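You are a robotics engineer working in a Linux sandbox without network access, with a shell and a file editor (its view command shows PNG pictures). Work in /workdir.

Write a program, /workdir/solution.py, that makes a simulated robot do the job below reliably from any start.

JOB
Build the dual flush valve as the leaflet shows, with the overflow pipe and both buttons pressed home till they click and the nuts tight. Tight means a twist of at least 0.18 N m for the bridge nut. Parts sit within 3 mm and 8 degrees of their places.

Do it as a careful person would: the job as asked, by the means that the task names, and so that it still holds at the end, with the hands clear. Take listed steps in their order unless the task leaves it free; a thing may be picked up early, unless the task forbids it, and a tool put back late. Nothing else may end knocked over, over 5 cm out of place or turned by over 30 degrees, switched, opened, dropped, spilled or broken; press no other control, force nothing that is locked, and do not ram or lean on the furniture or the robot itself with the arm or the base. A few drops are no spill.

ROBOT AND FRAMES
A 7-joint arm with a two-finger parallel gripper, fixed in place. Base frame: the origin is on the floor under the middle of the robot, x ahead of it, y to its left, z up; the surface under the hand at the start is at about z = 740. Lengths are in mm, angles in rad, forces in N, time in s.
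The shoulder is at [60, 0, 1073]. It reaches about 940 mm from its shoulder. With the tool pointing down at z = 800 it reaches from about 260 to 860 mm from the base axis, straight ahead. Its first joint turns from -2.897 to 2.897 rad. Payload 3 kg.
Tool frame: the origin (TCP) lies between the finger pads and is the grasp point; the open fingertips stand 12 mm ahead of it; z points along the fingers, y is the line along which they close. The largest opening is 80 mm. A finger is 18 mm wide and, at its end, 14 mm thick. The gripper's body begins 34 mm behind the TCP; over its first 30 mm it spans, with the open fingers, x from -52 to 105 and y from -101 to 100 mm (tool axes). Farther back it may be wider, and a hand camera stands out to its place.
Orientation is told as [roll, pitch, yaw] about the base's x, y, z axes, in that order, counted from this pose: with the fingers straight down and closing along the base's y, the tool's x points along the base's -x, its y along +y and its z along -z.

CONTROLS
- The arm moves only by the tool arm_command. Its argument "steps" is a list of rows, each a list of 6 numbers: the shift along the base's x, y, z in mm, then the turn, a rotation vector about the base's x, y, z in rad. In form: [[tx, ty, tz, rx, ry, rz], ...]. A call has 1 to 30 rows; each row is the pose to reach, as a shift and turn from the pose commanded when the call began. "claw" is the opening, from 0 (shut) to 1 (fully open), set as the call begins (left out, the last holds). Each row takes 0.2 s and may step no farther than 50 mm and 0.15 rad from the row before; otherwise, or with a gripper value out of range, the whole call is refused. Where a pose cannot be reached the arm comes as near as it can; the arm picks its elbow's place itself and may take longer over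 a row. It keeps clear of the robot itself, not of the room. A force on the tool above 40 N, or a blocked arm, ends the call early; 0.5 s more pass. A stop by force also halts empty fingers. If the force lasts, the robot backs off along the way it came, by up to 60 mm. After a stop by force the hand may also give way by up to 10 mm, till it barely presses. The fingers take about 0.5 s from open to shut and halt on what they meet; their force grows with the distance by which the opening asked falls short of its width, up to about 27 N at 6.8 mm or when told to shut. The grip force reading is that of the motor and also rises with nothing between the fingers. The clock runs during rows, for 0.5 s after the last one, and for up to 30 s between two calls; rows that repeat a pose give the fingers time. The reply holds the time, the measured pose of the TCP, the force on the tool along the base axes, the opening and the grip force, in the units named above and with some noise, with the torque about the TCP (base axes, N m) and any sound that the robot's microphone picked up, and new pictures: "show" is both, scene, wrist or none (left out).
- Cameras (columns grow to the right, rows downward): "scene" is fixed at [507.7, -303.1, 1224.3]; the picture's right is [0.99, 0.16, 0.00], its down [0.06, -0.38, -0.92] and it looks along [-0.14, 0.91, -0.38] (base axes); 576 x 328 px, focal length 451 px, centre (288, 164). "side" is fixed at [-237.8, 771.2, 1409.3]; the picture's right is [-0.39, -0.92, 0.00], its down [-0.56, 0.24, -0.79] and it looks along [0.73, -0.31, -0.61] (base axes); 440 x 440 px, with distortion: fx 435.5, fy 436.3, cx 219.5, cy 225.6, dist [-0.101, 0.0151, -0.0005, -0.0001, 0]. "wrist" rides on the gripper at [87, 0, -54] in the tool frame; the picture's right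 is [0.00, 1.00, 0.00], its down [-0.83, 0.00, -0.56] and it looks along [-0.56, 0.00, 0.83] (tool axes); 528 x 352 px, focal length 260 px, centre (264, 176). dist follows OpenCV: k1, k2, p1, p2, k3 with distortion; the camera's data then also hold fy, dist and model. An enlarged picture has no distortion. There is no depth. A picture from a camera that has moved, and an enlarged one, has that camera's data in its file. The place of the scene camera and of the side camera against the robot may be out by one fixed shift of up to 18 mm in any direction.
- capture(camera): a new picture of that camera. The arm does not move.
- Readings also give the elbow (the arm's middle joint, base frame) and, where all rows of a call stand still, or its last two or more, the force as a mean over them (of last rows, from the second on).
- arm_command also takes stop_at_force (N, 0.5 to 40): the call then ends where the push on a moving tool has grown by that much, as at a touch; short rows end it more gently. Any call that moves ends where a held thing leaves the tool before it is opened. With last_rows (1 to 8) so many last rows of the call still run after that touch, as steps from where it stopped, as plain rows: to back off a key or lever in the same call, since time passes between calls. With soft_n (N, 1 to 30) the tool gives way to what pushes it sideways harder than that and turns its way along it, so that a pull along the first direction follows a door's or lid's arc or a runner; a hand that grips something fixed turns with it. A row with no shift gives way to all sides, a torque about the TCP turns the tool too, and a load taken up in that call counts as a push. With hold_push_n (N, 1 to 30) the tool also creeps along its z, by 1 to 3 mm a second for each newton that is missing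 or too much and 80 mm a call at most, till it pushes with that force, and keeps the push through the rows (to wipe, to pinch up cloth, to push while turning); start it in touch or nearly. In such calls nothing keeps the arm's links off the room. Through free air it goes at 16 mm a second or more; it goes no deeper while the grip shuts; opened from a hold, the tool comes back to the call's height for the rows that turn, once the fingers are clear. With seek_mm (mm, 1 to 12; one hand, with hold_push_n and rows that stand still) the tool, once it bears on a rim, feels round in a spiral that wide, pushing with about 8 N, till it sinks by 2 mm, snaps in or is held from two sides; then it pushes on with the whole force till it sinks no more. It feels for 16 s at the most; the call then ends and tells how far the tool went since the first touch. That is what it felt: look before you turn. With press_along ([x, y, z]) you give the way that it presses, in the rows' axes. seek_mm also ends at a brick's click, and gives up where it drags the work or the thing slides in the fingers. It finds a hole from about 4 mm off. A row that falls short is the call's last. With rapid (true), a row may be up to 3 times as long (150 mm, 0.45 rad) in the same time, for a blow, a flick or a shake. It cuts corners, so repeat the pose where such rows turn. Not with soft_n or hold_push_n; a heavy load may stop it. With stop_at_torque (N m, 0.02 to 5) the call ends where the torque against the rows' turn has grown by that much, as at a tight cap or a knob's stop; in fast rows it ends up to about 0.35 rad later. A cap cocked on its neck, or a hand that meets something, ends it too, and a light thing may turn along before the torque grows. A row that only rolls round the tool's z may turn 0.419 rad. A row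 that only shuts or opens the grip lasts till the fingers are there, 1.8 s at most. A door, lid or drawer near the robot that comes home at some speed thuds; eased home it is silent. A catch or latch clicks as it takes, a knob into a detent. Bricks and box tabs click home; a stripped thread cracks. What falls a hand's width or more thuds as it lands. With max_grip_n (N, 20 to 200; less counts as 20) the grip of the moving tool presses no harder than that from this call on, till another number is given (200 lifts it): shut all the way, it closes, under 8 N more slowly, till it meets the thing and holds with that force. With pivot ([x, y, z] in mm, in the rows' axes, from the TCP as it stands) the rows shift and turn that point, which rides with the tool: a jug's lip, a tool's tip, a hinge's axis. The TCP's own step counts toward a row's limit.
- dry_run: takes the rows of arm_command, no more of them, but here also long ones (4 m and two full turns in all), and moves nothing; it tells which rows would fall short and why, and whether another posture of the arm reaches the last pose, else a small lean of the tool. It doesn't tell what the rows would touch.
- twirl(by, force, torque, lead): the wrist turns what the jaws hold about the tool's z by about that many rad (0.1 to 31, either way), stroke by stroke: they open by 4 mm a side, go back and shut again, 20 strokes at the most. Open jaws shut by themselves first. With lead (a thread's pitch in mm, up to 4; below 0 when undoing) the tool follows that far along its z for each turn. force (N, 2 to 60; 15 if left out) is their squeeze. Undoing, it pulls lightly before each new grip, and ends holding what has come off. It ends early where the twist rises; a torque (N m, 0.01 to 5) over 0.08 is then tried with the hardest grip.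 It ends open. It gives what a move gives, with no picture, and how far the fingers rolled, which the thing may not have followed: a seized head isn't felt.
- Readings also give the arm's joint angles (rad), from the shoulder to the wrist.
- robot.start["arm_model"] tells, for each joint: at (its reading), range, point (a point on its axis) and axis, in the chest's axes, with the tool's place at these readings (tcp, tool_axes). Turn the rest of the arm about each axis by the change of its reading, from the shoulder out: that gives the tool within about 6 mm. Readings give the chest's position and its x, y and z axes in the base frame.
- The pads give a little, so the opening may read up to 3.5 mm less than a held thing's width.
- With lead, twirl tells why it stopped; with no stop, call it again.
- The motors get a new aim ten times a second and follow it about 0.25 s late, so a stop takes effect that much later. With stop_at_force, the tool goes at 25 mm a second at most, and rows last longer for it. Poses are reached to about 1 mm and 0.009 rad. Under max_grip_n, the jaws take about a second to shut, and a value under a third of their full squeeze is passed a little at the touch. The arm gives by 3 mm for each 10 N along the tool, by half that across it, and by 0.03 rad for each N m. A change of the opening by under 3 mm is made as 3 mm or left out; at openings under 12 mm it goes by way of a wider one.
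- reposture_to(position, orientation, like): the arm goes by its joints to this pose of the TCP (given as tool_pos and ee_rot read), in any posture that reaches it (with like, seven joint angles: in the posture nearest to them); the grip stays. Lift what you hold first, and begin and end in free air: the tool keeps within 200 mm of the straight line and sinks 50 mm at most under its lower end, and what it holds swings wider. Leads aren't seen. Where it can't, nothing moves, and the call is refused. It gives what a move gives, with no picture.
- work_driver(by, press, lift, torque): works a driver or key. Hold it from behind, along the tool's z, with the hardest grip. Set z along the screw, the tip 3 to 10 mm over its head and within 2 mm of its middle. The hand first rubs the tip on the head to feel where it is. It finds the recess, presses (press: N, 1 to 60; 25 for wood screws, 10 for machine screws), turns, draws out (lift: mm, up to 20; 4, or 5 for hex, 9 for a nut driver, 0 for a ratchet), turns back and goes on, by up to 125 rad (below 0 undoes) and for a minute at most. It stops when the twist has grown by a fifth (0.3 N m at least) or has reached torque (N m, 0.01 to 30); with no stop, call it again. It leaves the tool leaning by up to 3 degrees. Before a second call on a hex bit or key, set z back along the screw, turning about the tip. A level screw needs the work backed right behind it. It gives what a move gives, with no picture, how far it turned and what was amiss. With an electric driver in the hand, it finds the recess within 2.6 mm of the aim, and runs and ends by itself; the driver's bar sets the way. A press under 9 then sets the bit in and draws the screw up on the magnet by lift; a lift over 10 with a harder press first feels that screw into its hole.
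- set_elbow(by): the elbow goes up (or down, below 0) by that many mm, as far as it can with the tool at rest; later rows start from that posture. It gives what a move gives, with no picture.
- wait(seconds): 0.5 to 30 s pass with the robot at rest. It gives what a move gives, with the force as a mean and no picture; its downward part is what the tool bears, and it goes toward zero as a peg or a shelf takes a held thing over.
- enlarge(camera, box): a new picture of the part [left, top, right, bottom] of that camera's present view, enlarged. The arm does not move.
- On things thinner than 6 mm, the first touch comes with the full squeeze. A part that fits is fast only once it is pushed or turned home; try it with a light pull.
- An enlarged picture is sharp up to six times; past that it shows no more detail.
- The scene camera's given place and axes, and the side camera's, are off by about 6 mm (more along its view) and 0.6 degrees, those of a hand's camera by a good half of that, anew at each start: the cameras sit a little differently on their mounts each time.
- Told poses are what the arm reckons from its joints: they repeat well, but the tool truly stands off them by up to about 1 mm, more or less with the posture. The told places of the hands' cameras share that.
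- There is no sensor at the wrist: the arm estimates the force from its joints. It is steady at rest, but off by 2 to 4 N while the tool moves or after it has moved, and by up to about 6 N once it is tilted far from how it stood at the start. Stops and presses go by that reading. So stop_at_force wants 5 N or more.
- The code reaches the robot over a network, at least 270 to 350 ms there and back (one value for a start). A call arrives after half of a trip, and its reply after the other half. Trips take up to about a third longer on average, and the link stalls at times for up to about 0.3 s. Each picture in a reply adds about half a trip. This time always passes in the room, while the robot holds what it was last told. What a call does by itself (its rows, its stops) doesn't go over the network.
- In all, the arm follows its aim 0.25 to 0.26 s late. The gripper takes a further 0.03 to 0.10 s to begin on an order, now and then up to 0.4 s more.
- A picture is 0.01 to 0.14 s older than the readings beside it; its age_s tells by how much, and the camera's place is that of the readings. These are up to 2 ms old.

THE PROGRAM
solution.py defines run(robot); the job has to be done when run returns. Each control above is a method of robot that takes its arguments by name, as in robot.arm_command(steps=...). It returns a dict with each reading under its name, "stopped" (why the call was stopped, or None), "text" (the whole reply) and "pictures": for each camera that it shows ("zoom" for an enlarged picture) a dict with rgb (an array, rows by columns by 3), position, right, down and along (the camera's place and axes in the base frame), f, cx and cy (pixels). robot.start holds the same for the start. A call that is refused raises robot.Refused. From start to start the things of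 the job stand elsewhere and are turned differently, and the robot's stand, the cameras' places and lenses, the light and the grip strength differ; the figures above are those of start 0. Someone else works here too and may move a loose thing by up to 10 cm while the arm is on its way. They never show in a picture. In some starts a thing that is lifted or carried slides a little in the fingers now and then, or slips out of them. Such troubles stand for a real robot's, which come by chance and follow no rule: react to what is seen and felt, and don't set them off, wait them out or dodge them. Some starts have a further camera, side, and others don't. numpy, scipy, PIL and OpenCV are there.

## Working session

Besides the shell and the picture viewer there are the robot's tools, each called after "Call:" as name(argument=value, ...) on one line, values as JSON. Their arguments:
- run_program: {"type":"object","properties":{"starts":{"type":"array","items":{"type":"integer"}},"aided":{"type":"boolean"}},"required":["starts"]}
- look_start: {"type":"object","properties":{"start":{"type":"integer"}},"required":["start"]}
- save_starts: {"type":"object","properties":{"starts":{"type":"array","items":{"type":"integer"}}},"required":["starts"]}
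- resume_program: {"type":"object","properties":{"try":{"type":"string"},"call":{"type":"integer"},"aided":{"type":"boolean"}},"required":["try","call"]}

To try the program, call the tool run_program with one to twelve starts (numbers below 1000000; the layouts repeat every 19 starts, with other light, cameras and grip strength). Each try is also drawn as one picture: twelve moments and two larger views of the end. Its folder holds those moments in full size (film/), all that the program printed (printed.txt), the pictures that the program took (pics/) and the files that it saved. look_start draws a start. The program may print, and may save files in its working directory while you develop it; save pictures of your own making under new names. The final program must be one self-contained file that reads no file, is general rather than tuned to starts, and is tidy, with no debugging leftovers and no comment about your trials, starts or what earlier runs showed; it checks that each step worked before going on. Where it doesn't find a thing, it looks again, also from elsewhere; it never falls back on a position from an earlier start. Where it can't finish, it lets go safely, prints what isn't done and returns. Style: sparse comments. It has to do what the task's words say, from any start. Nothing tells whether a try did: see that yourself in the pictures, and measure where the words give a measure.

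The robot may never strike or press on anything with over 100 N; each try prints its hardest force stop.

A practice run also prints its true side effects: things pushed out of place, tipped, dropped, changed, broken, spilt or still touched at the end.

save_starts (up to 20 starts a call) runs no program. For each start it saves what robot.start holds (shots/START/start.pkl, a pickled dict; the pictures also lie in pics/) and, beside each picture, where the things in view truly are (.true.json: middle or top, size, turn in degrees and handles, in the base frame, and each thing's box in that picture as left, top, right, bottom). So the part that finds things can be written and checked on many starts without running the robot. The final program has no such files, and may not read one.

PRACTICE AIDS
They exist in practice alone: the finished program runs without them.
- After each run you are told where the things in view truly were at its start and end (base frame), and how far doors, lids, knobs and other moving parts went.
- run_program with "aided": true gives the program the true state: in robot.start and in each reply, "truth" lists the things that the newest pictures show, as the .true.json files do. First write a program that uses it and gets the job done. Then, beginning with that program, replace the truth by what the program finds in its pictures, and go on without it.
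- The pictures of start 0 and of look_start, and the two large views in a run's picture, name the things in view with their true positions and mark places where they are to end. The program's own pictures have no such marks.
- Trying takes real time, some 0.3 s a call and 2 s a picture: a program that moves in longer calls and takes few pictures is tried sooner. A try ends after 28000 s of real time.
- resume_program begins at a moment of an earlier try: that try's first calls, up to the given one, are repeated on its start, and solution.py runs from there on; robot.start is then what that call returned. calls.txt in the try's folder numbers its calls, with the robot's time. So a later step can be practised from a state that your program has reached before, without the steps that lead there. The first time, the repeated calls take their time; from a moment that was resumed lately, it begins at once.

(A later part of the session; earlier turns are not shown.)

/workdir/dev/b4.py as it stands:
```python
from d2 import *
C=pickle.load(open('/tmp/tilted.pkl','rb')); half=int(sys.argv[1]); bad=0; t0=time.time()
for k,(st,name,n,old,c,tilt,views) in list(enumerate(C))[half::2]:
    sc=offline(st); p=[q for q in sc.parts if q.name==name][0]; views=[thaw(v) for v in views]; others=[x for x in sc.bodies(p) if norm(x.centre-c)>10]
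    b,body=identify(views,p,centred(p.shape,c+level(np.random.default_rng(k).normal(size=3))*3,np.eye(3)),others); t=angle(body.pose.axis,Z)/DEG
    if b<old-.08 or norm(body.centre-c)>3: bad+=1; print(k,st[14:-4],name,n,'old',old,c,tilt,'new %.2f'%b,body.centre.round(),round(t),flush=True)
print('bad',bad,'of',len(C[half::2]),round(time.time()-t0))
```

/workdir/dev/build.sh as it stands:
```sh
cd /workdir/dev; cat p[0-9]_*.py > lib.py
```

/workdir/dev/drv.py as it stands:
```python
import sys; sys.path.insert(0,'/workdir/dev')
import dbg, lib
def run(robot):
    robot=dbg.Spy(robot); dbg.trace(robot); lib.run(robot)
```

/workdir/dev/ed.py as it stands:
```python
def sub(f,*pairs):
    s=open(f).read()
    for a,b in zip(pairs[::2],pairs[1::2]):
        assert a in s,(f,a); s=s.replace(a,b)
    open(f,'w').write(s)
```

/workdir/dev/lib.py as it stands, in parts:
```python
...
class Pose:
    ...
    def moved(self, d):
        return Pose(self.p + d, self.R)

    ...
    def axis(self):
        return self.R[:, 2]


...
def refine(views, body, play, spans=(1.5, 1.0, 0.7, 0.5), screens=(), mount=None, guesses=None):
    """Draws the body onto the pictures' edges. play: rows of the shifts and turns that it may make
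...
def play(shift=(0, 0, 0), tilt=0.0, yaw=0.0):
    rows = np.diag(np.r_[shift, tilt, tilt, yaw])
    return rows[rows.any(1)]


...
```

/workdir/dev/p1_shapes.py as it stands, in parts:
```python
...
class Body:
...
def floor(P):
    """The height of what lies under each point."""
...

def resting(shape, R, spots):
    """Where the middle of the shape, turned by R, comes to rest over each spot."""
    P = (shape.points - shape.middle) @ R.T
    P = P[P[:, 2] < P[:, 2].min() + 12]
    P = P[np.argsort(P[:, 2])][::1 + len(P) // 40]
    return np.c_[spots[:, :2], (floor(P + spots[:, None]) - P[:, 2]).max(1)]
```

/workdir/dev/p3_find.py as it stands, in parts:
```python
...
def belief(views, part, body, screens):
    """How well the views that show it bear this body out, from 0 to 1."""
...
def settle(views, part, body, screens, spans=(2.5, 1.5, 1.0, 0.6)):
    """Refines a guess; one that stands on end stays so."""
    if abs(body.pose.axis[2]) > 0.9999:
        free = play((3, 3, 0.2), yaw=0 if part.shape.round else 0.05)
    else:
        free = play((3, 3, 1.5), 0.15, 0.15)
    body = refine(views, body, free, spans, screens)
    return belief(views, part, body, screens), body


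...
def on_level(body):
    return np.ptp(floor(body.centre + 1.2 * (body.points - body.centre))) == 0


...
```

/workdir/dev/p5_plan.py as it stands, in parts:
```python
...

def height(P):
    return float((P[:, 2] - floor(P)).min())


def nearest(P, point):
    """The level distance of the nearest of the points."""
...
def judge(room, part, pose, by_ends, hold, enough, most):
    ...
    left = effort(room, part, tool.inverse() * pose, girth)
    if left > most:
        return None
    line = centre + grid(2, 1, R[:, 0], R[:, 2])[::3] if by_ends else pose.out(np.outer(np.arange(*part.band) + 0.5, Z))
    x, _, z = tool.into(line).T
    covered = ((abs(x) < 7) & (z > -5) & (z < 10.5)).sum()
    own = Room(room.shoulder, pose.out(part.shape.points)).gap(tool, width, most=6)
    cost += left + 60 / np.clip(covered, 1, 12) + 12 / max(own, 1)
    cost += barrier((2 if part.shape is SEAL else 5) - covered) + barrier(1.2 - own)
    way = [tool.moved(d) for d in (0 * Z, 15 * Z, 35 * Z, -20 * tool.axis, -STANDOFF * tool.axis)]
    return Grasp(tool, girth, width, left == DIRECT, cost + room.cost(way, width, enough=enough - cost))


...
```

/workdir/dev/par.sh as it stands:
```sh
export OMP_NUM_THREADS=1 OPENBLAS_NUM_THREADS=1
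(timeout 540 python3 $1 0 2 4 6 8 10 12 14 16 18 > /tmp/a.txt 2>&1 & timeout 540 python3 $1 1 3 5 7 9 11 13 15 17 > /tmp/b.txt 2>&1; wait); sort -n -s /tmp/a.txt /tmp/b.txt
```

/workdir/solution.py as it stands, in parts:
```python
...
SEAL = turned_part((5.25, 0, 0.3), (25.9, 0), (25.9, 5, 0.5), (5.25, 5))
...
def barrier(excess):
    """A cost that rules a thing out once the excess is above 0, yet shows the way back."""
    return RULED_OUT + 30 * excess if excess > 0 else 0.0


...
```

```bash
cd /workdir/dev; export OMP_NUM_THREADS=1 OPENBLAS_NUM_THREADS=1; ls -la /tmp/tilted.pkl; (timeout 280 python b4.py 0 > /tmp/a0.txt & timeout 280 python b4.py 1 > /tmp/b0.txt; wait); cat /tmp/a0.txt /tmp/b0.txt
python - <<'E'
from ed import sub
sub('p3_find.py','''    """Refines a guess; one that stands on end stays so."""
    if abs(body.pose.axis[2]) > 0.9999:
        free = play((3, 3, 0.2), yaw=0 if part.shape.round else 0.05)
    else:
        free = play((3, 3, 1.5), 0.15, 0.15)
    body = refine(views, body, free, spans, screens)
    return belief(views, part, body, screens), body
''','''    """Refines a guess; one that stands on end stays so. Level ground bears it, though it may look sunk in."""
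    if abs(body.pose.axis[2]) > 0.9999:
        free = play((3, 3, 0.5), yaw=0 if part.shape.round else 0.05)
    else:
        free = play((3, 3, 1.5), 0.15, 0.15)
    body = refine(views, body, free, spans, screens)
    sunk = max(0, -height(body.points) - 0.8) * on_level(body)
    return belief(views, part, body, screens) * (sunk < 3), Body(body.shape, body.pose.moved(Z * sunk))
''')
sub('p5_plan.py','''def height(P):
    return float((P[:, 2] - floor(P)).min())


''','')
sub('p1_shapes.py','''def resting(shape, R, spots):''','''def height(P):
    return float((P[:, 2] - floor(P)).min())


def resting(shape, R, spots):''')
E
sh build.sh; python r1.py | sed -n 3,5p;  (timeout 280 python b4.py 0 > /tmp/a1.txt & timeout 280 python b4.py 1 > /tmp/b1.txt; wait); cat /tmp/a1.txt /tmp/b1.txt
```

```text
-rw-r--r-- 1 agent agent 169710192 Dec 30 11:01 /tmp/tilted.pkl
70 031_start106/state1410 left bridge nut 1486 old 0.64 [-15.   3.  27.] 54 new 0.29 [-24.   9.  28.] 101
106 034_start306/state656 right bridge nut 722 old 0.57 [-11. -96.  15.] 117 new 0.21 [-19. -99.   8.] 22
bad 2 of 57 48
29 030_start76/state1000 green push rod 1003 old 0.56 [98. 54.  7.] 89 new 0.68 [111.  42.   8.] 90
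bad 1 of 57 46
(335, 339) up 0.72 [-165.3   -64.73    4.7 ] down 0.6 id 0.72 [-165.3   -64.73    4.7 ] [0. 0. 1.] True
(354, 357) up 0.71 [-180.87  -99.01    4.7 ] down 0.6 id 0.71 [-180.87  -99.01    4.7 ] [0. 0. 1.] True
(375, 378) up 0.7 [-140.11 -106.02    4.7 ] down 0.61 id 0.7 [-140.11 -106.02    4.7 ] [0. 0. 1.] True
70 031_start106/state1410 left bridge nut 1486 old 0.64 [-15.   3.  27.] 54 new 0.28 [-24.   9.  29.] 102
106 034_start306/state656 right bridge nut 722 old 0.57 [-11. -96.  15.] 117 new 0.21 [ -20. -100.    9.] 22
bad 2 of 57 48
29 030_start76/state1000 green push rod 1003 old 0.56 [98. 54.  7.] 89 new 0.68 [111.  42.   8.] 90
bad 1 of 57 46
```

```bash
cd /workdir/dev; python - <<'E'
from ed import sub
sub('p5_plan.py','barrier((2 if part.shape is SEAL else 5) - covered)','barrier((1 if part.shape is SEAL else 5) - covered)')
E
sh build.sh; sh par.sh g0.py; cp drv.py ../solution.py
```

```text
 0 26s ltub:[l10 p10 g12 c42] rnut:[l10 p10 g5 c49] brod:[l20 p90 g5 c169 ax]>(197,-146 l0 t90)[l40 p50 g7 c47]
 1 39s ltub:[l24 p116 g3 c214]>(244,-38 l26 t90)[l40 p58 g8 c111]>(220,-70 l48 t10)[l0 p0 g12 c19] vbri:[l5 p5 g12 c40] brod:[l5 p5 g12 c22] sbut:[l28 p56 g12 c122]>(-240,-150 l24 t32)[l0 p0 g12 c20]
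 2 22s ltub:[l10 p10 g12 c43] lnut:[l21 p72 g12 c121]>(-220,-150 l48 t24)[l0 p0 g12 c20] sbut:[l0 p0 g3 c45] lbut:[l14 p42 g5 c127]>(180,-130 l27 t15)[l0 p0 g12 c20]
 3  5s sflo:[l5 p5 g9 c35] lnut:[l10 p10 g10 c41]
 4 27s grod:[l5 p5 g10 c26] brod:[l11 p84 g5 c132]>(-196,-124 l6 t90)[l40 p50 g9 c44]
 5 53s sflo:[l13 p10 g12 c44] grod:[l9 p99 g8 c111]>(180,-138 l9 t90)[l39 p51 g6 c47]>(166,-134 l39 t90)[l40 p50 g12 c44] sbut:[l10 p10 g8 c44]
 6 15s ltub:[l14 p14 g12 c52] lbut:[l8 p8 g6 c48]
 7  5s grod:[l5 p5 g12 c23] lbut:[l15 p15 g11 c55]
 8  5s rnut:[l10 p10 g10 c39] grod:[l5 p5 g7 c24]
 9 26s ltub:[l15 p15 g12 c54]>(280,10 l15 t0)[l0 p0 g12 c19] sflo:[l26 p0 g9 c51] rnut:[l0 p46 g12 c73]>(-220,-150 l46 t0)[l0 p0 g12 c20] grod:[l5 p5 g7 c26]
10  4s
11 29s vbri:[l35 p35 g5 c105]>(-140,-150 l35 t0)[l0 p0 g12 c21] rnut:[l21 p65 g4 c214]>(-140,-150 l45 t20)[l0 p0 g12 c19] lbut:[l5 p5 g8 c36]
12 31s brin:[l23 p0 g4 c61] lnut:[l3 p45 g12 c77]>(-160,-130 l45 t0)[l0 p0 g8 c19] brod:[l15 p15 g9 c27]
13  9s brin:[l22 p0 g12 c46] vbri:[l0 p0 g8 c47]
14  5s rnut:[l5 p5 g5 c36]
15 12s lnut:[l10 p10 g6 c50] rnut:[l0 p50 g12 c83]>(-200,-130 l45 t5)[l0 p0 g12 c20]
16  6s rnut:[l5 p15 g11 c41] grod:[l10 p10 g8 c26]
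17  5s lnut:[l15 p5 g12 c38]
18  8s grod:[l15 p15 g6 c33] sbut:[l18 p15 g12 c54]
```

```bash
cd /workdir; cat solution.py; ls runs | tail -5; grep -n "sunk" dev/lib.py
```

```text
import sys; sys.path.insert(0,'/workdir/dev')
import dbg, lib
def run(robot):
    robot=dbg.Spy(robot); dbg.trace(robot); lib.run(robot)
037_start215
037_start216
037_start217
038_start210
039_start210
768:    """Refines a guess; one that stands on end stays so. Level ground bears it, though it may look sunk in."""
774:    sunk = max(0, -height(body.points) - 0.8) * on_level(body)
775:    return belief(views, part, body, screens) * (sunk < 3), Body(body.shape, body.pose.moved(Z * sunk))
```

Call:
run_program(starts=[210,229,500,501,502,503,504,505])

```text
start 210: the program ran to its end; ended at 1962 s after 940 calls; force stops 0; side effects: none; picture: runs/040_start210/film.png
truly, at the start (base frame, mm): flush seal middle [190.0, 699.0, 761.0], turned -45.0 degrees; lift tube middle [201.0, 848.0, 756.0], turned 130.0 degrees; ballast ring middle [104.0, 650.0, 754.0], turned -76.0 degrees; large float middle [120.0, 479.0, 762.0], turned 74.0 degrees; small float middle [-9.0, 568.0, 757.0], turned -157.0 degrees; valve bridge middle [281.0, 322.0, 755.0], turned 126.0 degrees; green push rod middle [478.0, 363.0, 777.0], turned 139.0 degrees; blue push rod middle [209.0, 764.0, 768.0], turned -52.0 degrees; overflow pipe middle [48.0, 748.0, 801.0], turned -45.0 degrees; bridge nut middle [275.0, 452.0, 756.0], turned 158.0 degrees; small flush button middle [436.0, 551.0, 751.0], turned -35.0 degrees; bridge nut middle [61.0, 519.0, 756.0], turned -120.0 degrees; large flush button middle [514.0, 412.0, 756.0], turned -131.0 degrees; flush valve board middle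 [228.0, 540.0, 758.0], turned -45.0 degrees; flush valve stand middle [276.0, 587.0, 831.0], turned -45.0 degrees
truly, at the end (base frame, mm): flush seal middle [267.0, 579.0, 781.0], turned 32.0 degrees; lift tube middle [267.0, 578.0, 824.0], turned -48.0 degrees; ballast ring middle [267.0, 578.0, 794.0], turned -96.0 degrees; large float middle [266.0, 579.0, 813.0], turned 56.0 degrees; small float middle [267.0, 579.0, 836.0], turned 77.0 degrees; valve bridge middle [268.0, 579.0, 890.0], turned 135.0 degrees; green push rod middle [255.0, 591.0, 898.0], turned -113.0 degrees; blue push rod middle [279.0, 567.0, 898.0], turned -47.0 degrees; overflow pipe middle [304.0, 615.0, 818.0], turned -109.0 degrees; bridge nut middle [228.0, 618.0, 903.0], turned -160.0 degrees; small flush button middle [255.0, 591.0, 925.0], turned -40.0 degrees; bridge nut middle [307.0, 539.0, 903.0], turned -98.0 degrees; large flush button middle [279.0, 567.0, 925.0], turned -95.0 degrees; flush valve stand middle [276.0, 587.0, 831.0], turned -45.0 degrees; flush valve board middle [228.0, 540.0, 758.0], turned -45.0 degrees; flush valve leaflet middle [489.0, 744.0, 873.0], turned -34.0 degrees
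The valve is built.

start 229: the program ran to its end; ended at 1852 s after 872 calls; force stops 0; side effects: none; picture: runs/040_start229/film.png
truly, at the start (base frame, mm): flush seal middle [190.0, 699.0, 761.0], turned -45.0 degrees; lift tube middle [201.0, 848.0, 756.0], turned 130.0 degrees; ballast ring middle [104.0, 650.0, 754.0], turned -76.0 degrees; large float middle [120.0, 479.0, 762.0], turned 74.0 degrees; small float middle [-9.0, 568.0, 757.0], turned -157.0 degrees; valve bridge middle [281.0, 322.0, 755.0], turned 126.0 degrees; green push rod middle [478.0, 363.0, 777.0], turned 139.0 degrees; blue push rod middle [209.0, 764.0, 768.0], turned -52.0 degrees; overflow pipe middle [48.0, 748.0, 801.0], turned -45.0 degrees; bridge nut middle [275.0, 452.0, 756.0], turned 158.0 degrees; small flush button middle [436.0, 551.0, 751.0], turned -35.0 degrees; bridge nut middle [61.0, 519.0, 756.0], turned -120.0 degrees; large flush button middle [514.0, 412.0, 756.0], turned -131.0 degrees; flush valve stand middle [276.0, 587.0, 831.0], turned -45.0 degrees; flush valve board middle [228.0, 540.0, 758.0], turned -45.0 degrees; flush valve leaflet middle [489.0, 744.0, 873.0], turned -34.0 degrees
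truly, at the end (base frame, mm): flush seal middle [268.0, 579.0, 781.0], turned 32.0 degrees; lift tube middle [268.0, 578.0, 824.0], turned -51.0 degrees; ballast ring middle [268.0, 578.0, 794.0], turned -96.0 degrees; large float middle [268.0, 578.0, 813.0], turned 56.0 degrees; small float middle [269.0, 578.0, 836.0], turned 73.0 degrees; valve bridge middle [268.0, 578.0, 890.0], turned 135.0 degrees; green push rod middle [257.0, 591.0, 898.0], turned -114.0 degrees; blue push rod middle [280.0, 567.0, 898.0], turned -46.0 degrees; overflow pipe middle [304.0, 615.0, 818.0], turned -102.0 degrees; bridge nut middle [228.0, 618.0, 903.0], turned -152.0 degrees; small flush button middle [257.0, 591.0, 925.0], turned -40.0 degrees; bridge nut middle [307.0, 539.0, 903.0], turned -106.0 degrees; large flush button middle [280.0, 567.0, 925.0], turned -95.0 degrees; flush valve stand middle [276.0, 587.0, 831.0], turned -45.0 degrees; flush valve board middle [229.0, 540.0, 758.0], turned -45.0 degrees; flush valve leaflet middle [489.0, 744.0, 873.0], turned -34.0 degrees
The valve is built.

start 500: the program ran to its end; ended at 1839 s after 1031 calls; force stops 0; side effects: none; picture: runs/040_start500/film.png
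truly, at the start (base frame, mm): flush seal middle [402.0, 699.0, 761.0], turned -45.0 degrees; lift tube middle [367.0, 779.0, 789.0], turned -91.0 degrees; ballast ring middle [374.0, 544.0, 754.0], turned 113.0 degrees; large float middle [193.0, 602.0, 762.0], turned -166.0 degrees; small float middle [293.0, 666.0, 759.0], turned 30.0 degrees; valve bridge middle [453.0, 370.0, 755.0], turned 131.0 degrees; green push rod middle [504.0, 285.0, 777.0], turned 139.0 degrees; blue push rod middle [347.0, 436.0, 777.0], turned 49.0 degrees; overflow pipe middle [260.0, 748.0, 801.0], turned -45.0 degrees; bridge nut middle [711.0, 384.0, 756.0], turned -159.0 degrees; small flush button middle [605.0, 337.0, 756.0], turned 159.0 degrees; bridge nut middle [669.0, 419.0, 756.0], turned -116.0 degrees; large flush button middle [603.0, 457.0, 756.0], turned 50.0 degrees; flush valve board middle [441.0, 540.0, 758.0], turned -45.0 degrees; flush valve stand middle [488.0, 587.0, 831.0], turned -45.0 degrees
truly, at the end (base frame, mm): flush seal middle [479.0, 578.0, 781.0], turned 34.0 degrees; lift tube middle [479.0, 578.0, 824.0], turned -39.0 degrees; ballast ring middle [480.0, 578.0, 794.0], turned 153.0 degrees; large float middle [480.0, 579.0, 813.0], turned -160.0 degrees; small float middle [480.0, 579.0, 836.0], turned 43.0 degrees; valve bridge middle [479.0, 578.0, 890.0], turned -44.0 degrees; green push rod middle [467.0, 590.0, 898.0], turned 171.0 degrees; blue push rod middle [491.0, 567.0, 898.0], turned 59.0 degrees; overflow pipe middle [515.0, 616.0, 818.0], turned -101.0 degrees; bridge nut middle [439.0, 617.0, 903.0], turned -112.0 degrees; small flush button middle [467.0, 590.0, 925.0], turned 154.0 degrees; bridge nut middle [519.0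, 539.0, 903.0], turned -77.0 degrees; large flush button middle [491.0, 567.0, 925.0], turned 109.0 degrees; flush valve stand middle [487.0, 587.0, 831.0], turned -44.0 degrees; flush valve board middle [441.0, 540.0, 758.0], turned -45.0 degrees; flush valve leaflet middle [643.0, 756.0, 873.0], turned -54.0 degrees
Setback: the ballast ring didn't come along.
Setback: the stand doesn't show where it was.
The valve is built.

start 501: the program ran to its end; ended at 1548 s after 781 calls; force stops 0; side effects: none; picture: runs/040_start501/film.png
truly, at the start (base frame, mm): flush seal middle [728.0, 160.0, 761.0], turned -90.0 degrees; lift tube middle [718.0, 244.0, 789.0], turned 83.0 degrees; ballast ring middle [517.0, 203.0, 754.0], turned 135.0 degrees; large float middle [560.0, 70.0, 762.0], turned -133.0 degrees; small float middle [636.0, 145.0, 759.0], turned 104.0 degrees; valve bridge middle [548.0, -170.0, 755.0], turned -90.0 degrees; green push rod middle [497.0, -81.0, 768.0], turned -176.0 degrees; blue push rod middle [627.0, -95.0, 777.0], turned -73.0 degrees; overflow pipe middle [663.0, 295.0, 801.0], turned -90.0 degrees; bridge nut middle [665.0, -294.0, 756.0], turned 101.0 degrees; small flush button middle [602.0, -168.0, 756.0], turned -70.0 degrees; bridge nut middle [662.0, -172.0, 756.0], turned -113.0 degrees; large flush button middle [496.0, -249.0, 753.0], turned 126.0 degrees; flush valve board middle [643.0, 20.0, 758.0], turned -90.0 degrees; flush valve stand middle [710.0, 20.0, 831.0], turned -90.0 degrees
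truly, at the end (base frame, mm): flush seal middle [698.0, 19.0, 781.0], turned 169.0 degrees; lift tube middle [698.0, 19.0, 824.0], turned 120.0 degrees; ballast ring middle [697.0, 19.0, 794.0], turned 132.0 degrees; large float middle [698.0, 19.0, 813.0], turned -120.0 degrees; small float middle [698.0, 19.0, 836.0], turned 74.0 degrees; valve bridge middle [699.0, 20.0, 890.0], turned -90.0 degrees; green push rod middle [698.0, 36.0, 898.0], turned -151.0 degrees; blue push rod middle [699.0, 2.0, 898.0], turned -43.0 degrees; overflow pipe middle [750.0, 20.0, 818.0], turned -133.0 degrees; bridge nut middle [698.0, -36.0, 903.0], turned -83.0 degrees; small flush button middle [698.0, 36.0, 925.0], turned -34.0 degrees; bridge nut middle [698.0, 76.0, 903.0], turned -24.0 degrees; large flush button middle [699.0, 2.0, 925.0], turned -13.0 degrees; flush valve stand middle [710.0, 20.0, 831.0], turned -90.0 degrees; flush valve board middle [643.0, 20.0, 758.0], turned -90.0 degrees; flush valve leaflet middle [916.0, 8.0, 873.0], turned -89.0 degrees
The valve is built.

start 502: the program ran to its end; ended at 1547 s after 787 calls; force stops 0; side effects: none; picture: runs/040_start502/film.png
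truly, at the start (base frame, mm): flush seal middle [331.0, 628.0, 761.0], turned -45.0 degrees; lift tube middle [252.0, 693.0, 789.0], turned 158.0 degrees; ballast ring middle [257.0, 500.0, 754.0], turned 138.0 degrees; large float middle [190.0, 583.0, 762.0], turned -69.0 degrees; small float middle [238.0, 429.0, 759.0], turned -155.0 degrees; valve bridge middle [388.0, 333.0, 755.0], turned -48.0 degrees; green push rod middle [557.0, 453.0, 777.0], turned -28.0 degrees; blue push rod middle [629.0, 293.0, 777.0], turned -34.0 degrees; overflow pipe middle [190.0, 677.0, 801.0], turned -45.0 degrees; bridge nut middle [298.0, 558.0, 756.0], turned 77.0 degrees; small flush button middle [399.0, 399.0, 756.0], turned -153.0 degrees; bridge nut middle [511.0, 271.0, 756.0], turned 137.0 degrees; large flush button middle [453.0, 363.0, 756.0], turned -9.0 degrees; flush valve board middle [370.0, 469.0, 758.0], turned -45.0 degrees; flush valve stand middle [417.0, 516.0, 831.0], turned -45.0 degrees; flush valve leaflet middle [629.0, 626.0, 873.0], turned -42.0 degrees
truly, at the end (base frame, mm): flush seal middle [410.0, 508.0, 781.0], turned 34.0 degrees; lift tube middle [409.0, 508.0, 824.0], turned -158.0 degrees; ballast ring middle [408.0, 507.0, 794.0], turned 127.0 degrees; large float middle [408.0, 508.0, 813.0], turned -80.0 degrees; small float middle [409.0, 508.0, 836.0], turned -155.0 degrees; valve bridge middle [409.0, 508.0, 890.0], turned -45.0 degrees; green push rod middle [398.0, 520.0, 898.0], turned 8.0 degrees; blue push rod middle [421.0, 496.0, 898.0], turned 78.0 degrees; overflow pipe middle [446.0, 544.0, 818.0], turned -107.0 degrees; bridge nut middle [449.0, 468.0, 903.0], turned 70.0 degrees; small flush button middle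 [398.0, 520.0, 925.0], turned -135.0 degrees; bridge nut middle [370.0, 547.0, 903.0], turned -154.0 degrees; large flush button middle [421.0, 496.0, 925.0], turned 10.0 degrees; flush valve stand middle [418.0, 516.0, 831.0], turned -45.0 degrees; flush valve board middle [370.0, 469.0, 758.0], turned -45.0 degrees; flush valve leaflet middle [629.0, 626.0, 873.0], turned -42.0 degrees
The valve is built.

start 503: the program ran to its end; ended at 1235 s after 672 calls; force stops 0; side effects: none; picture: runs/040_start503/film.png
truly, at the start (base frame, mm): flush seal middle [437.0, 663.0, 761.0], turned -45.0 degrees; lift tube middle [409.0, 764.0, 789.0], turned -7.0 degrees; ballast ring middle [366.0, 561.0, 754.0], turned 70.0 degrees; large float middle [287.0, 639.0, 762.0], turned -144.0 degrees; small float middle [161.0, 615.0, 758.0], turned -64.0 degrees; valve bridge middle [543.0, 303.0, 755.0], turned -45.0 degrees; green push rod middle [643.0, 497.0, 777.0], turned -11.0 degrees; blue push rod middle [387.0, 477.0, 777.0], turned 139.0 degrees; overflow pipe middle [296.0, 713.0, 801.0], turned -45.0 degrees; bridge nut middle [505.0, 267.0, 752.0], turned -56.0 degrees; small flush button middle [337.0, 496.0, 756.0], turned 124.0 degrees; bridge nut middle [646.0, 305.0, 756.0], turned 70.0 degrees; large flush button middle [581.0, 356.0, 756.0], turned -112.0 degrees
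truly, at the end (base frame, mm): flush seal middle [514.0, 543.0, 827.0], turned -33.0 degrees; lift tube middle [452.0, 825.0, 756.0], turned -68.0 degrees; ballast ring middle [366.0, 561.0, 754.0], turned 70.0 degrees; large float middle [287.0, 639.0, 762.0], turned -144.0 degrees; small float middle [161.0, 615.0, 758.0], turned -64.0 degrees; valve bridge middle [543.0, 303.0, 755.0], turned -45.0 degrees; green push rod middle [643.0, 497.0, 777.0], turned -11.0 degrees; blue push rod middle [387.0, 477.0, 777.0], turned 139.0 degrees; overflow pipe middle [296.0, 713.0, 801.0], turned -45.0 degrees; bridge nut middle [505.0, 267.0, 752.0], turned -56.0 degrees; small flush button middle [337.0, 496.0, 756.0], turned 125.0 degrees; bridge nut middle [646.0, 305.0, 756.0], turned 71.0 degrees; large flush button middle [581.0, 356.0, 756.0], turned -112.0 degrees; flush valve stand middle [523.0, 552.0, 831.0], turned -45.0 degrees; flush valve board middle [476.0, 504.0, 758.0], turned -45.0 degrees; flush valve leaflet middle [745.0, 668.0, 873.0], turned -35.0 degrees
Setback: the arm stopped on its way (stopped in row 4: the held thing left the tool).
Setback: the fingers can't get at the lift tube.
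Setback: the fingers can't get at the lift tube.
Setback: the fingers can't get at the lift tube.
Setback: the fingers can't get at the lift tube.
Setback: the fingers can't get at the lift tube.
Setback: the fingers can't get at the lift tube.
Setback: the fingers can't get at the lift tube.
Stopped: the fingers can't get at the lift tube.
Not in place: lift tube, ballast ring, large float, small float, overflow pipe, valve bridge, left bridge nut, right bridge nut, green push rod, blue push rod, small button, large button.

start 504: the program ran to its end; ended at 1493 s after 776 calls; force stops 0; side effects: none; picture: runs/040_start504/film.png
truly, at the start (base frame, mm): flush seal middle [366.0, 663.0, 761.0], turned -45.0 degrees; lift tube middle [320.0, 723.0, 789.0], turned -45.0 degrees; ballast ring middle [360.0, 480.0, 754.0], turned -21.0 degrees; large float middle [135.0, 586.0, 762.0], turned 64.0 degrees; small float middle [215.0, 509.0, 759.0], turned 87.0 degrees; valve bridge middle [405.0, 343.0, 755.0], turned 106.0 degrees; green push rod middle [575.0, 286.0, 777.0], turned 97.0 degrees; blue push rod middle [285.0, 532.0, 777.0], turned 24.0 degrees; overflow pipe middle [225.0, 713.0, 801.0], turned -45.0 degrees; bridge nut middle [680.0, 360.0, 756.0], turned 165.0 degrees; small flush button middle [408.0, 453.0, 756.0], turned -38.0 degrees; bridge nut middle [624.0, 340.0, 756.0], turned 72.0 degrees; large flush button middle [484.0, 407.0, 756.0], turned -29.0 degrees
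truly, at the end (base frame, mm): flush seal middle [445.0, 544.0, 781.0], turned 33.0 degrees; lift tube middle [445.0, 542.0, 824.0], turned -74.0 degrees; ballast ring middle [445.0, 542.0, 794.0], turned -20.0 degrees; large float middle [445.0, 543.0, 813.0], turned 42.0 degrees; small float middle [445.0, 543.0, 836.0], turned 106.0 degrees; valve bridge middle [445.0, 543.0, 890.0], turned 135.0 degrees; green push rod middle [433.0, 555.0, 898.0], turned 133.0 degrees; blue push rod middle [457.0, 532.0, 898.0], turned 31.0 degrees; overflow pipe middle [481.0, 580.0, 818.0], turned -100.0 degrees; bridge nut middle [405.0, 583.0, 903.0], turned -141.0 degrees; small flush button middle [433.0, 555.0, 925.0], turned -20.0 degrees; bridge nut middle [484.0, 504.0, 903.0], turned 68.0 degrees; large flush button middle [457.0, 532.0, 925.0], turned -11.0 degrees; flush valve stand middle [453.0, 552.0, 831.0], turned -45.0 degrees; flush valve board middle [405.0, 504.0, 758.0], turned -45.0 degrees; flush valve leaflet middle [649.0, 643.0, 873.0], turned -42.0 degrees
The valve is built.

start 505: the program ran to its end; ended at 2137 s after 1151 calls; force stops 0; side effects: none; picture: runs/040_start505/film.png
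truly, at the start (base frame, mm): flush seal middle [402.0, 699.0, 761.0], turned -45.0 degrees; lift tube middle [269.0, 664.0, 789.0], turned -44.0 degrees; ballast ring middle [341.0, 614.0, 754.0], turned -50.0 degrees; large float middle [343.0, 514.0, 762.0], turned -175.0 degrees; small float middle [168.0, 605.0, 757.0], turned 14.0 degrees; valve bridge middle [467.0, 377.0, 755.0], turned 133.0 degrees; green push rod middle [612.0, 315.0, 777.0], turned -141.0 degrees; blue push rod middle [512.0, 412.0, 777.0], turned 11.0 degrees; overflow pipe middle [260.0, 748.0, 801.0], turned -45.0 degrees; bridge nut middle [464.0, 725.0, 752.0], turned -75.0 degrees; small flush button middle [623.0, 377.0, 756.0], turned -15.0 degrees; bridge nut middle [633.0, 542.0, 756.0], turned 48.0 degrees; large flush button middle [711.0, 442.0, 756.0], turned -45.0 degrees; flush valve board middle [441.0, 540.0, 758.0], turned -45.0 degrees
truly, at the end (base frame, mm): flush seal middle [479.0, 579.0, 781.0], turned -148.0 degrees; lift tube middle [479.0, 578.0, 824.0], turned 18.0 degrees; ballast ring middle [479.0, 578.0, 794.0], turned -78.0 degrees; large float middle [479.0, 578.0, 813.0], turned -161.0 degrees; small float middle [479.0, 578.0, 836.0], turned -103.0 degrees; valve bridge middle [479.0, 579.0, 890.0], turned 135.0 degrees; green push rod middle [468.0, 591.0, 898.0], turned -94.0 degrees; blue push rod middle [491.0, 568.0, 898.0], turned 34.0 degrees; overflow pipe middle [516.0, 615.0, 818.0], turned -94.0 degrees; bridge nut middle [519.0, 539.0, 903.0], turned -147.0 degrees; small flush button middle [468.0, 591.0, 925.0], turned 110.0 degrees; bridge nut middle [440.0, 618.0, 903.0], turned 48.0 degrees; large flush button middle [491.0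, 568.0, 925.0], turned 60.0 degrees; flush valve stand middle [488.0, 587.0, 831.0], turned -45.0 degrees; flush valve board middle [441.0, 540.0, 758.0], turned -45.0 degrees; flush valve leaflet middle [629.0, 786.0, 873.0], turned -43.0 degrees
Setback: the arm stopped on its way (stopped in row 11: the held thing left the tool).
Setback: the arm stopped on its way (stopped in row 14: the held thing left the tool).
Setback: the small button isn't where it was.
The valve is built.
```

```bash
cd /workdir; cp dev/lib.py solution.py; cat runs/040_start503/log.txt | cut -c1-220; ls runs/040_start503; grep -c wander runs/040_*/log.txt; grep -h straightened runs/040_*/log.txt | wc -l
```

```text
jig [515.31 543.3  749.45] [-1.07  1.98  3.96 -0.    0.    0.  ]
== survey  #14 t23 real17
  wander #30 [ 0.4   0.02 -0.44 -0.    0.12  0.01 -0.09] q2 0.28 [ 216. -143.  262.] 
    id small float pan 0.67 [-301. -199.   10.] 24
    id small float [64, 66] 0.79 [-301. -199.    9.] 26
    id green push rod pan 0.66 [123.  58.  28.] 0
    id large float pan 0.73 [-229.  -92.   13.] 0
    id blue push rod pan 0.82 [ -43. -137.   27.] 0
    id ballast ring pan 0.66 [-118.  -92.    5.] 0
    id left bridge nut pan 0.71 [261. -76.   7.] 0
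    id right bridge nut pan 0.69 [ 188. -202.    2.] 46
  wander #68 [ 0.51  0.01 -0.5   0.    0.1   0.   -0.07] q2 0.11 [ 206. -247.  147.] 
  wander #72 [ 0.62  0.02 -0.61  0.    0.12  0.   -0.09] q2 0.12 [ 152. -234.  147.] 
    id right bridge nut [69, 73] 0.68 [ 188. -203.    3.] 46
    id valve bridge pan 0.84 [ 190. -150.    5.] 0
    id overflow pipe pan 0.66 [-275.  -35.   52.] 180
    id overflow pipe [76, 79] 0.71 [-275.  -35.   52.] 0
    id lift tube pan 0.74 [-231.   81.   40.] 0
  wander #85 [ 0.29  0.04 -0.39 -0.01  0.37  0.03 -0.19] q2 0.79 [-233.    7.  173.] 
    id lift tube [83, 86] 0.69 [-231.   81.   40.] 0
    id large button pan 0.58 [179. -86.   6.] 0
  wander #89 [ 0.41  0.03 -0.43 -0.01  0.23  0.02 -0.16] q2 0.39 [ 199. -130.  151.] 
  wander #93 [ 0.61  0.08 -0.64 -0.01  0.37  0.04 -0.25] q2 0.45 [ 144. -119.  151.] 
    id large button [90, 94] 0.79 [179. -87.   8.] 0
    id small button pan 0.59 [ -93. -159.    6.] 0
  wander #100 [ 0.44  0.02 -0.44 -0.    0.16  0.01 -0.11] q2 0.23 [-108. -204.  151.] 
    id small button [97, 101] 0.81 [ -93. -159.    7.] 0
  missing [] tilted [('small float', 26), ('right bridge nut', 46)]
== bring flush seal #101 t167 real176
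  wander #110 [ 0.35  0.06 -0.46 -0.01  0.38  0.04 -0.2 ] q2 0.78 [-156.  -15.  157.] 
  again flush seal (array([-139.9,   30. ,   11.9]), 0)
  take lean0 pitch0 cost27 w66 True
  held 0.70 [ 0.11  0.13 -0.6 ] [-0.02  0.    0.  ]
  held 0.70 [-0.03 -0.44  0.73] [ 0.01  0.   -0.  ]
  stand [0.81] [ 0.34 -0.4 ] -0.004
  push 30 True [-0.7   0.3   0.16] [ 0.99 -0.85 14.2 ]
  push 36.0 True [-0.74  1.54  0.07] [ 0.92 -1.2  16.6 ]
== secure flush seal #147 t238 real265
  wander #153 [ 0.47  0.07 -0.55 -0.01  0.31  0.03 -0.19] q2 0.53 [-24. -41. 222.] 
  stand [0.77 0.7 ] [-0.03 -0.23] -0.000
  guide 0.71 [-0.53  0.02 45.55] tilt 1
== bring lift tube #155 t247 real272
  wander #159 [ 0.3   0.04 -0.4  -0.01  0.38  0.03 -0.2 ] q2 0.80 [-233.    7.  173.] 
  again lift tube (array([-231. ,   81. ,   39.7]), 0)
  take lean15 pitch15 cost52 w36 True
  held 0.85 [-0.41  0.1  -0.11] [ 0. -0. -0.]
  #171 arm_command [] F [0.2, -0.5, -1.2] w 0.0 ['heard: thud', 'stopped in row 4: the held thing left the tool; the commanded pose is now the measured one']
Setback: the arm stopped on its way (stopped in row 4: the held thing left the tool).
== survey  #175 t293 real317
  wander #185 [ 0.37  0.02 -0.39 -0.    0.08  0.   -0.06] q2 0.21 [  38. -146.  262.] 
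  wander #192 [ 0.49  0.04 -0.55 -0.    0.17  0.02 -0.12] q2 0.33 [ 254. -146.  265.] 
  straightened #193 () [0.447, 0.283, 0.005, 1.81, 0.016, 1.222, -0.604] [ 254. -145.  265.]
  wander #202 [-0.3   0.03  0.38 -0.01 -0.27  0.02  0.15] q2 0.56 [252.  37. 309.] 
  wander #210 [-0.39  0.04  0.46 -0.01 -0.3   0.02  0.17] q2 0.48 [ 67.  37. 310.] 
  wander #217 [-0.38  0.05  0.5  -0.01 -0.36  0.04  0.19] q2 0.58 [-138.   36.  310.] 
  stand [0.72 0.77 0.69 0.64 0.71 0.66] [-0.03  0.02] -0.002
  wander #236 [-0.28  0.04  0.35 -0.01 -0.42  0.03  0.25] q2 0.78 [-171.   53.  177.] 
  wander #240 [-0.38  0.09  0.56 -0.03 -0.64  0.09  0.31] q2 0.93 [-222.   68.  192.] 
  again lift tube None
    id lift tube pan 0.65 [-234.  152.    6.] 97
    id lift tube [245, 249] 0.65 [-234.  151.    7.] 97
  missing [] tilted [('lift tube', 97), ('small float', 26), ('right bridge nut', 46)]
== bring lift tube #249 t418 real439
  wander #256 [-0.19  0.02  0.27 -0.01 -0.36  0.02  0.18] q2 0.99 [-168.   96.  132.] 
    id lift tube [254, 257] 0.64 [-234.  151.    7.] 97
  again lift tube (array([-234. ,  151.3,    6.6]), 97)
== nudge lift tube #257 t430 real485
  stroke False 1350 (array([-188.08,  123.62,   10.37]), array([-216.43,  126.8 ,   10.37]), array([-0.04,  0.54, -0.84]))
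== make_room lift tube #257 t430 real508
Setback: the fingers can't get at the lift tube.
== survey  #259 t466 real527
  stand [0.76 0.71 0.68 0.65 0.68 0.  ] [-0.15 -0.07] -0.001
  missing [] tilted [('lift tube', 97), ('small float', 26), ('right bridge nut', 46)]
== bring lift tube #305 t512 real565
    id lift tube [309, 314] 0.64 [-234.  151.    7.] 97
  again lift tube (array([-233.9,  151.1,    6.7]), 97)
== nudge lift tube #314 t532 real614
  stroke False 1485 (array([-193.34,  113.84,   10.86]), array([-216.13,  121.35,   10.86]), array([-0.15,  0.41, -0.9 ]))
== make_room lift tube #314 t532 real636
Setback: the fingers can't get at the lift tube.
== survey  #316 t567 real654
  stand [0.75 0.57 0.72 0.62 0.67 0.71] [-0.12 -0.1 ] -0.000
  missing [] tilted [('lift tube', 97), ('small float', 26), ('right bridge nut', 46)]
== bring lift tube #362 t610 real694
    id lift tube [366, 369] 0.67 [-234.  151.    7.] 97
  again lift tube (array([-234.1,  151.3,    6.6]), 97)
== nudge lift tube #369 t629 real741
  stroke False 265 (array([-185.68,  126.74,    9.89]), array([-215.91,  126.61,    9.89]), array([-0.05,  0.6 , -0.8 ]))
== bring lift tube #378 t682 real792
  wander #387 [ 0.29  0.06 -0.46 -0.02  0.59  0.06 -0.27] q2 1.07 [-280.   66.  133.] 
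    id lift tube [384, 388] 0.65 [-244.  155.    7.] 97
  again lift tube (array([-243.9,  154.5,    6.6]), 97)
== nudge lift tube #388 t701 real844
  stroke False 1381 (array([-205.17,  126.65,   10.05]), array([-229.1 ,  128.51,   10.05]), array([-0.05,  0.62, -0.79]))
== make_room lift tube #388 t701 real866
Setback: the fingers can't get at the lift tube.
== survey  #391 t738 real884
  wander #393 [ 0.4   0.03 -0.46 -0.    0.16  0.01 -0.11] q2 0.37 [-178. -146.  263.] 
  wander #399 [ 0.51  0.03 -0.55 -0.    0.12  0.   -0.09] q2 0.22 [  38. -147.  262.] 
  straightened #400 () [0.82, 0.188, 0.007, 1.951, 0.0, 1.175, -0.218] [  38. -147.  262.]
  wander #422 [-0.3   0.02  0.36 -0.   -0.22  0.01  0.13] q2 0.47 [ 68.  37. 310.] 
  wander #428 [-0.29  0.03  0.37 -0.   -0.26  0.02  0.14] q2 0.56 [-138.   36.  310.] 
  stand [0.74 0.71 0.69 0.65 0.71 0.67] [-0.03 -0.05] -0.001
  missing [] tilted [('lift tube', 97), ('small float', 26), ('right bridge nut', 46)]
== bring lift tube #433 t778 real919
    id lift tube [437, 441] 0.49 [-244.  154.    7.] 97
  again lift tube (array([-243.6,  154.4,    6.7]), 97)
== nudge lift tube #441 t798 real983
  stroke False 1716 (array([-219.48,   93.21,   19.82]), array([-234.9 ,  111.61,   19.82]), array([ 0.05,  0.43, -0.9 ]))
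== make_room lift tube #441 t798 real1006
Setback: the fingers can't get at the lift tube.
== survey  #443 t833 real1023
  stand [0.77 0.73 0.69 0.65 0.69 0.  ] [-0.04 -0.01] -0.000
  missing [] tilted [('lift tube', 97), ('small float', 26), ('right bridge nut', 46)]
== bring lift tube #491 t878 real1062
    id lift tube [495, 498] 0.63 [-244.  155.    7.] 97
  again lift tube (array([-243.7,  154.5,    6.6]), 97)
== nudge lift tube #498 t896 real1116
  stroke False 1673 (array([-214.51,  110.91,   10.88]), array([-234.72,  123.85,   10.88]), array([-0.35,  0.38, -0.85]))
== make_room lift tube #498 t896 real1148
Setback: the fingers can't get at the lift tube.
== survey  #500 t931 real1168
  wander #518 [ 0.43  0.03 -0.47 -0.    0.13  0.01 -0.09] q2 0.29 [ 217. -143.  263.] 
  stand [0.76 0.58 0.73 0.61 0.7  0.68] [-0.12 -0.19] 0.000
  missing [] tilted [('lift tube', 97), ('small float', 26), ('right bridge nut', 46)]
== bring lift tube #549 t977 real1212
  wander #552 [ 0.23  0.03 -0.3  -0.02  0.43  0.04 -0.24] q2 0.93 [-209.   57.  119.] 
    id lift tube [553, 556] 0.66 [-244.  155.    7.] 97
  again lift tube (array([-243.8,  154.7,    6.8]), 97)
== nudge lift tube #556 t996 real1290
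  stroke False 1683 (array([-215.67,  110.57,   10.75]), array([-235.55,  124.01,   10.75]), array([-0.36,  0.37, -0.86]))
== make_room lift tube #556 t996 real1326
Setback: the fingers can't get at the lift tube.
== survey  #558 t1031 real1345
  wander #568 [ 0.41  0.02 -0.44 -0.    0.09  0.01 -0.06] q2 0.21 [  38. -147.  262.] 
  wander #576 [ 0.52  0.05 -0.58 -0.    0.18  0.01 -0.13] q2 0.33 [ 253. -145.  265.] 
  straightened #577 () [0.436, 0.284, 0.019, 1.805, 0.007, 1.229, -0.593] [ 254. -145.  265.]
  wander #585 [-0.31  0.03  0.39 -0.01 -0.28  0.02  0.15] q2 0.56 [252.  37. 309.] 
  wander #592 [-0.39  0.04  0.47 -0.01 -0.3   0.02  0.17] q2 0.48 [ 67.  37. 310.] 
  wander #599 [-0.39  0.06  0.5  -0.01 -0.36  0.03  0.19] q2 0.58 [-138.   36.  310.] 
  straightened #600 () [1.054, 0.531, -0.005, 1.456, 0.0, 0.81, -2.965] [-138.   35.  310.]
  stand [0.76 0.72 0.72 0.66 0.71 0.65] [ 0.02 -0.03] -0.001
  missing [] tilted [('lift tube', 97), ('small float', 26), ('right bridge nut', 46)]
== bring lift tube #605 t1078 real1385
  wander #608 [ 0.27  0.04 -0.36 -0.02  0.5   0.05 -0.27] q2 0.94 [-209.   58.  119.] 
    id lift tube [609, 612] 0.66 [-244.  155.    7.] 97
  again lift tube (array([-244.1,  154.6,    6.7]), 97)
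== nudge lift tube #612 t1097 real1449
  stroke False 1688 (array([-213.95,  103.67,   10.75]), array([-233.35,  118.97,   10.75]), array([-0.21,  0.38, -0.9 ]))
== make_room lift tube #612 t1097 real1478
Setback: the fingers can't get at the lift tube.
== survey  #614 t1132 real1496
  wander #616 [ 0.4   0.05 -0.49 -0.    0.22  0.01 -0.13] q2 0.49 [-252. -144.  267.] 
  wander #624 [ 0.57  0.04 -0.61 -0.    0.15  0.01 -0.11] q2 0.26 [ -34. -146.  264.] 
  straightened #625 () [0.941, 0.216, 0.021, 1.908, -0.026, 1.196, 0.45] [ -34. -146.  264.]
  stand [0.75 0.72 0.7  0.65 0.65 0.  ] [ 0.01 -0.1 ] 0.001
  missing [] tilted [('lift tube', 97), ('small float', 26), ('right bridge nut', 46)]
== bring lift tube #662 t1180 real1539
    id lift tube [666, 670] 0.62 [-243.  154.    7.] 97
  again lift tube (array([-243.5,  154.4,    6.8]), 97)
== nudge lift tube #670 t1199 real1602
  stroke False 1720 (array([-216.88,   95.36,   19.94]), array([-232.26,  113.79,   19.94]), array([ 0.05,  0.43, -0.9 ]))
== make_room lift tube #670 t1199 real1630
Stopped: the fingers can't get at the lift tube.
Not in place: lift tube, ballast ring, large float, small float, overflow pipe, valve bridge, left bridge nut, right bridge nut, green push rod, blue push rod, small button, large button.
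calls.txt
film
film.png
log.txt
pics
printed.txt
solution.py
state101.pkl
state147.pkl
state155.pkl
state175.pkl
state249.pkl
state259.pkl
state305.pkl
state316.pkl
state362.pkl
state378.pkl
state391.pkl
state433.pkl
state443.pkl
state491.pkl
state500.pkl
state549.pkl
state558.pkl
state605.pkl
state614.pkl
state662.pkl
views.pkl
runs/040_start210/log.txt:72
runs/040_start229/log.txt:52
runs/040_start500/log.txt:32
runs/040_start501/log.txt:13
runs/040_start502/log.txt:29
runs/040_start503/log.txt:33
runs/040_start504/log.txt:42
runs/040_start505/log.txt:50
13
```

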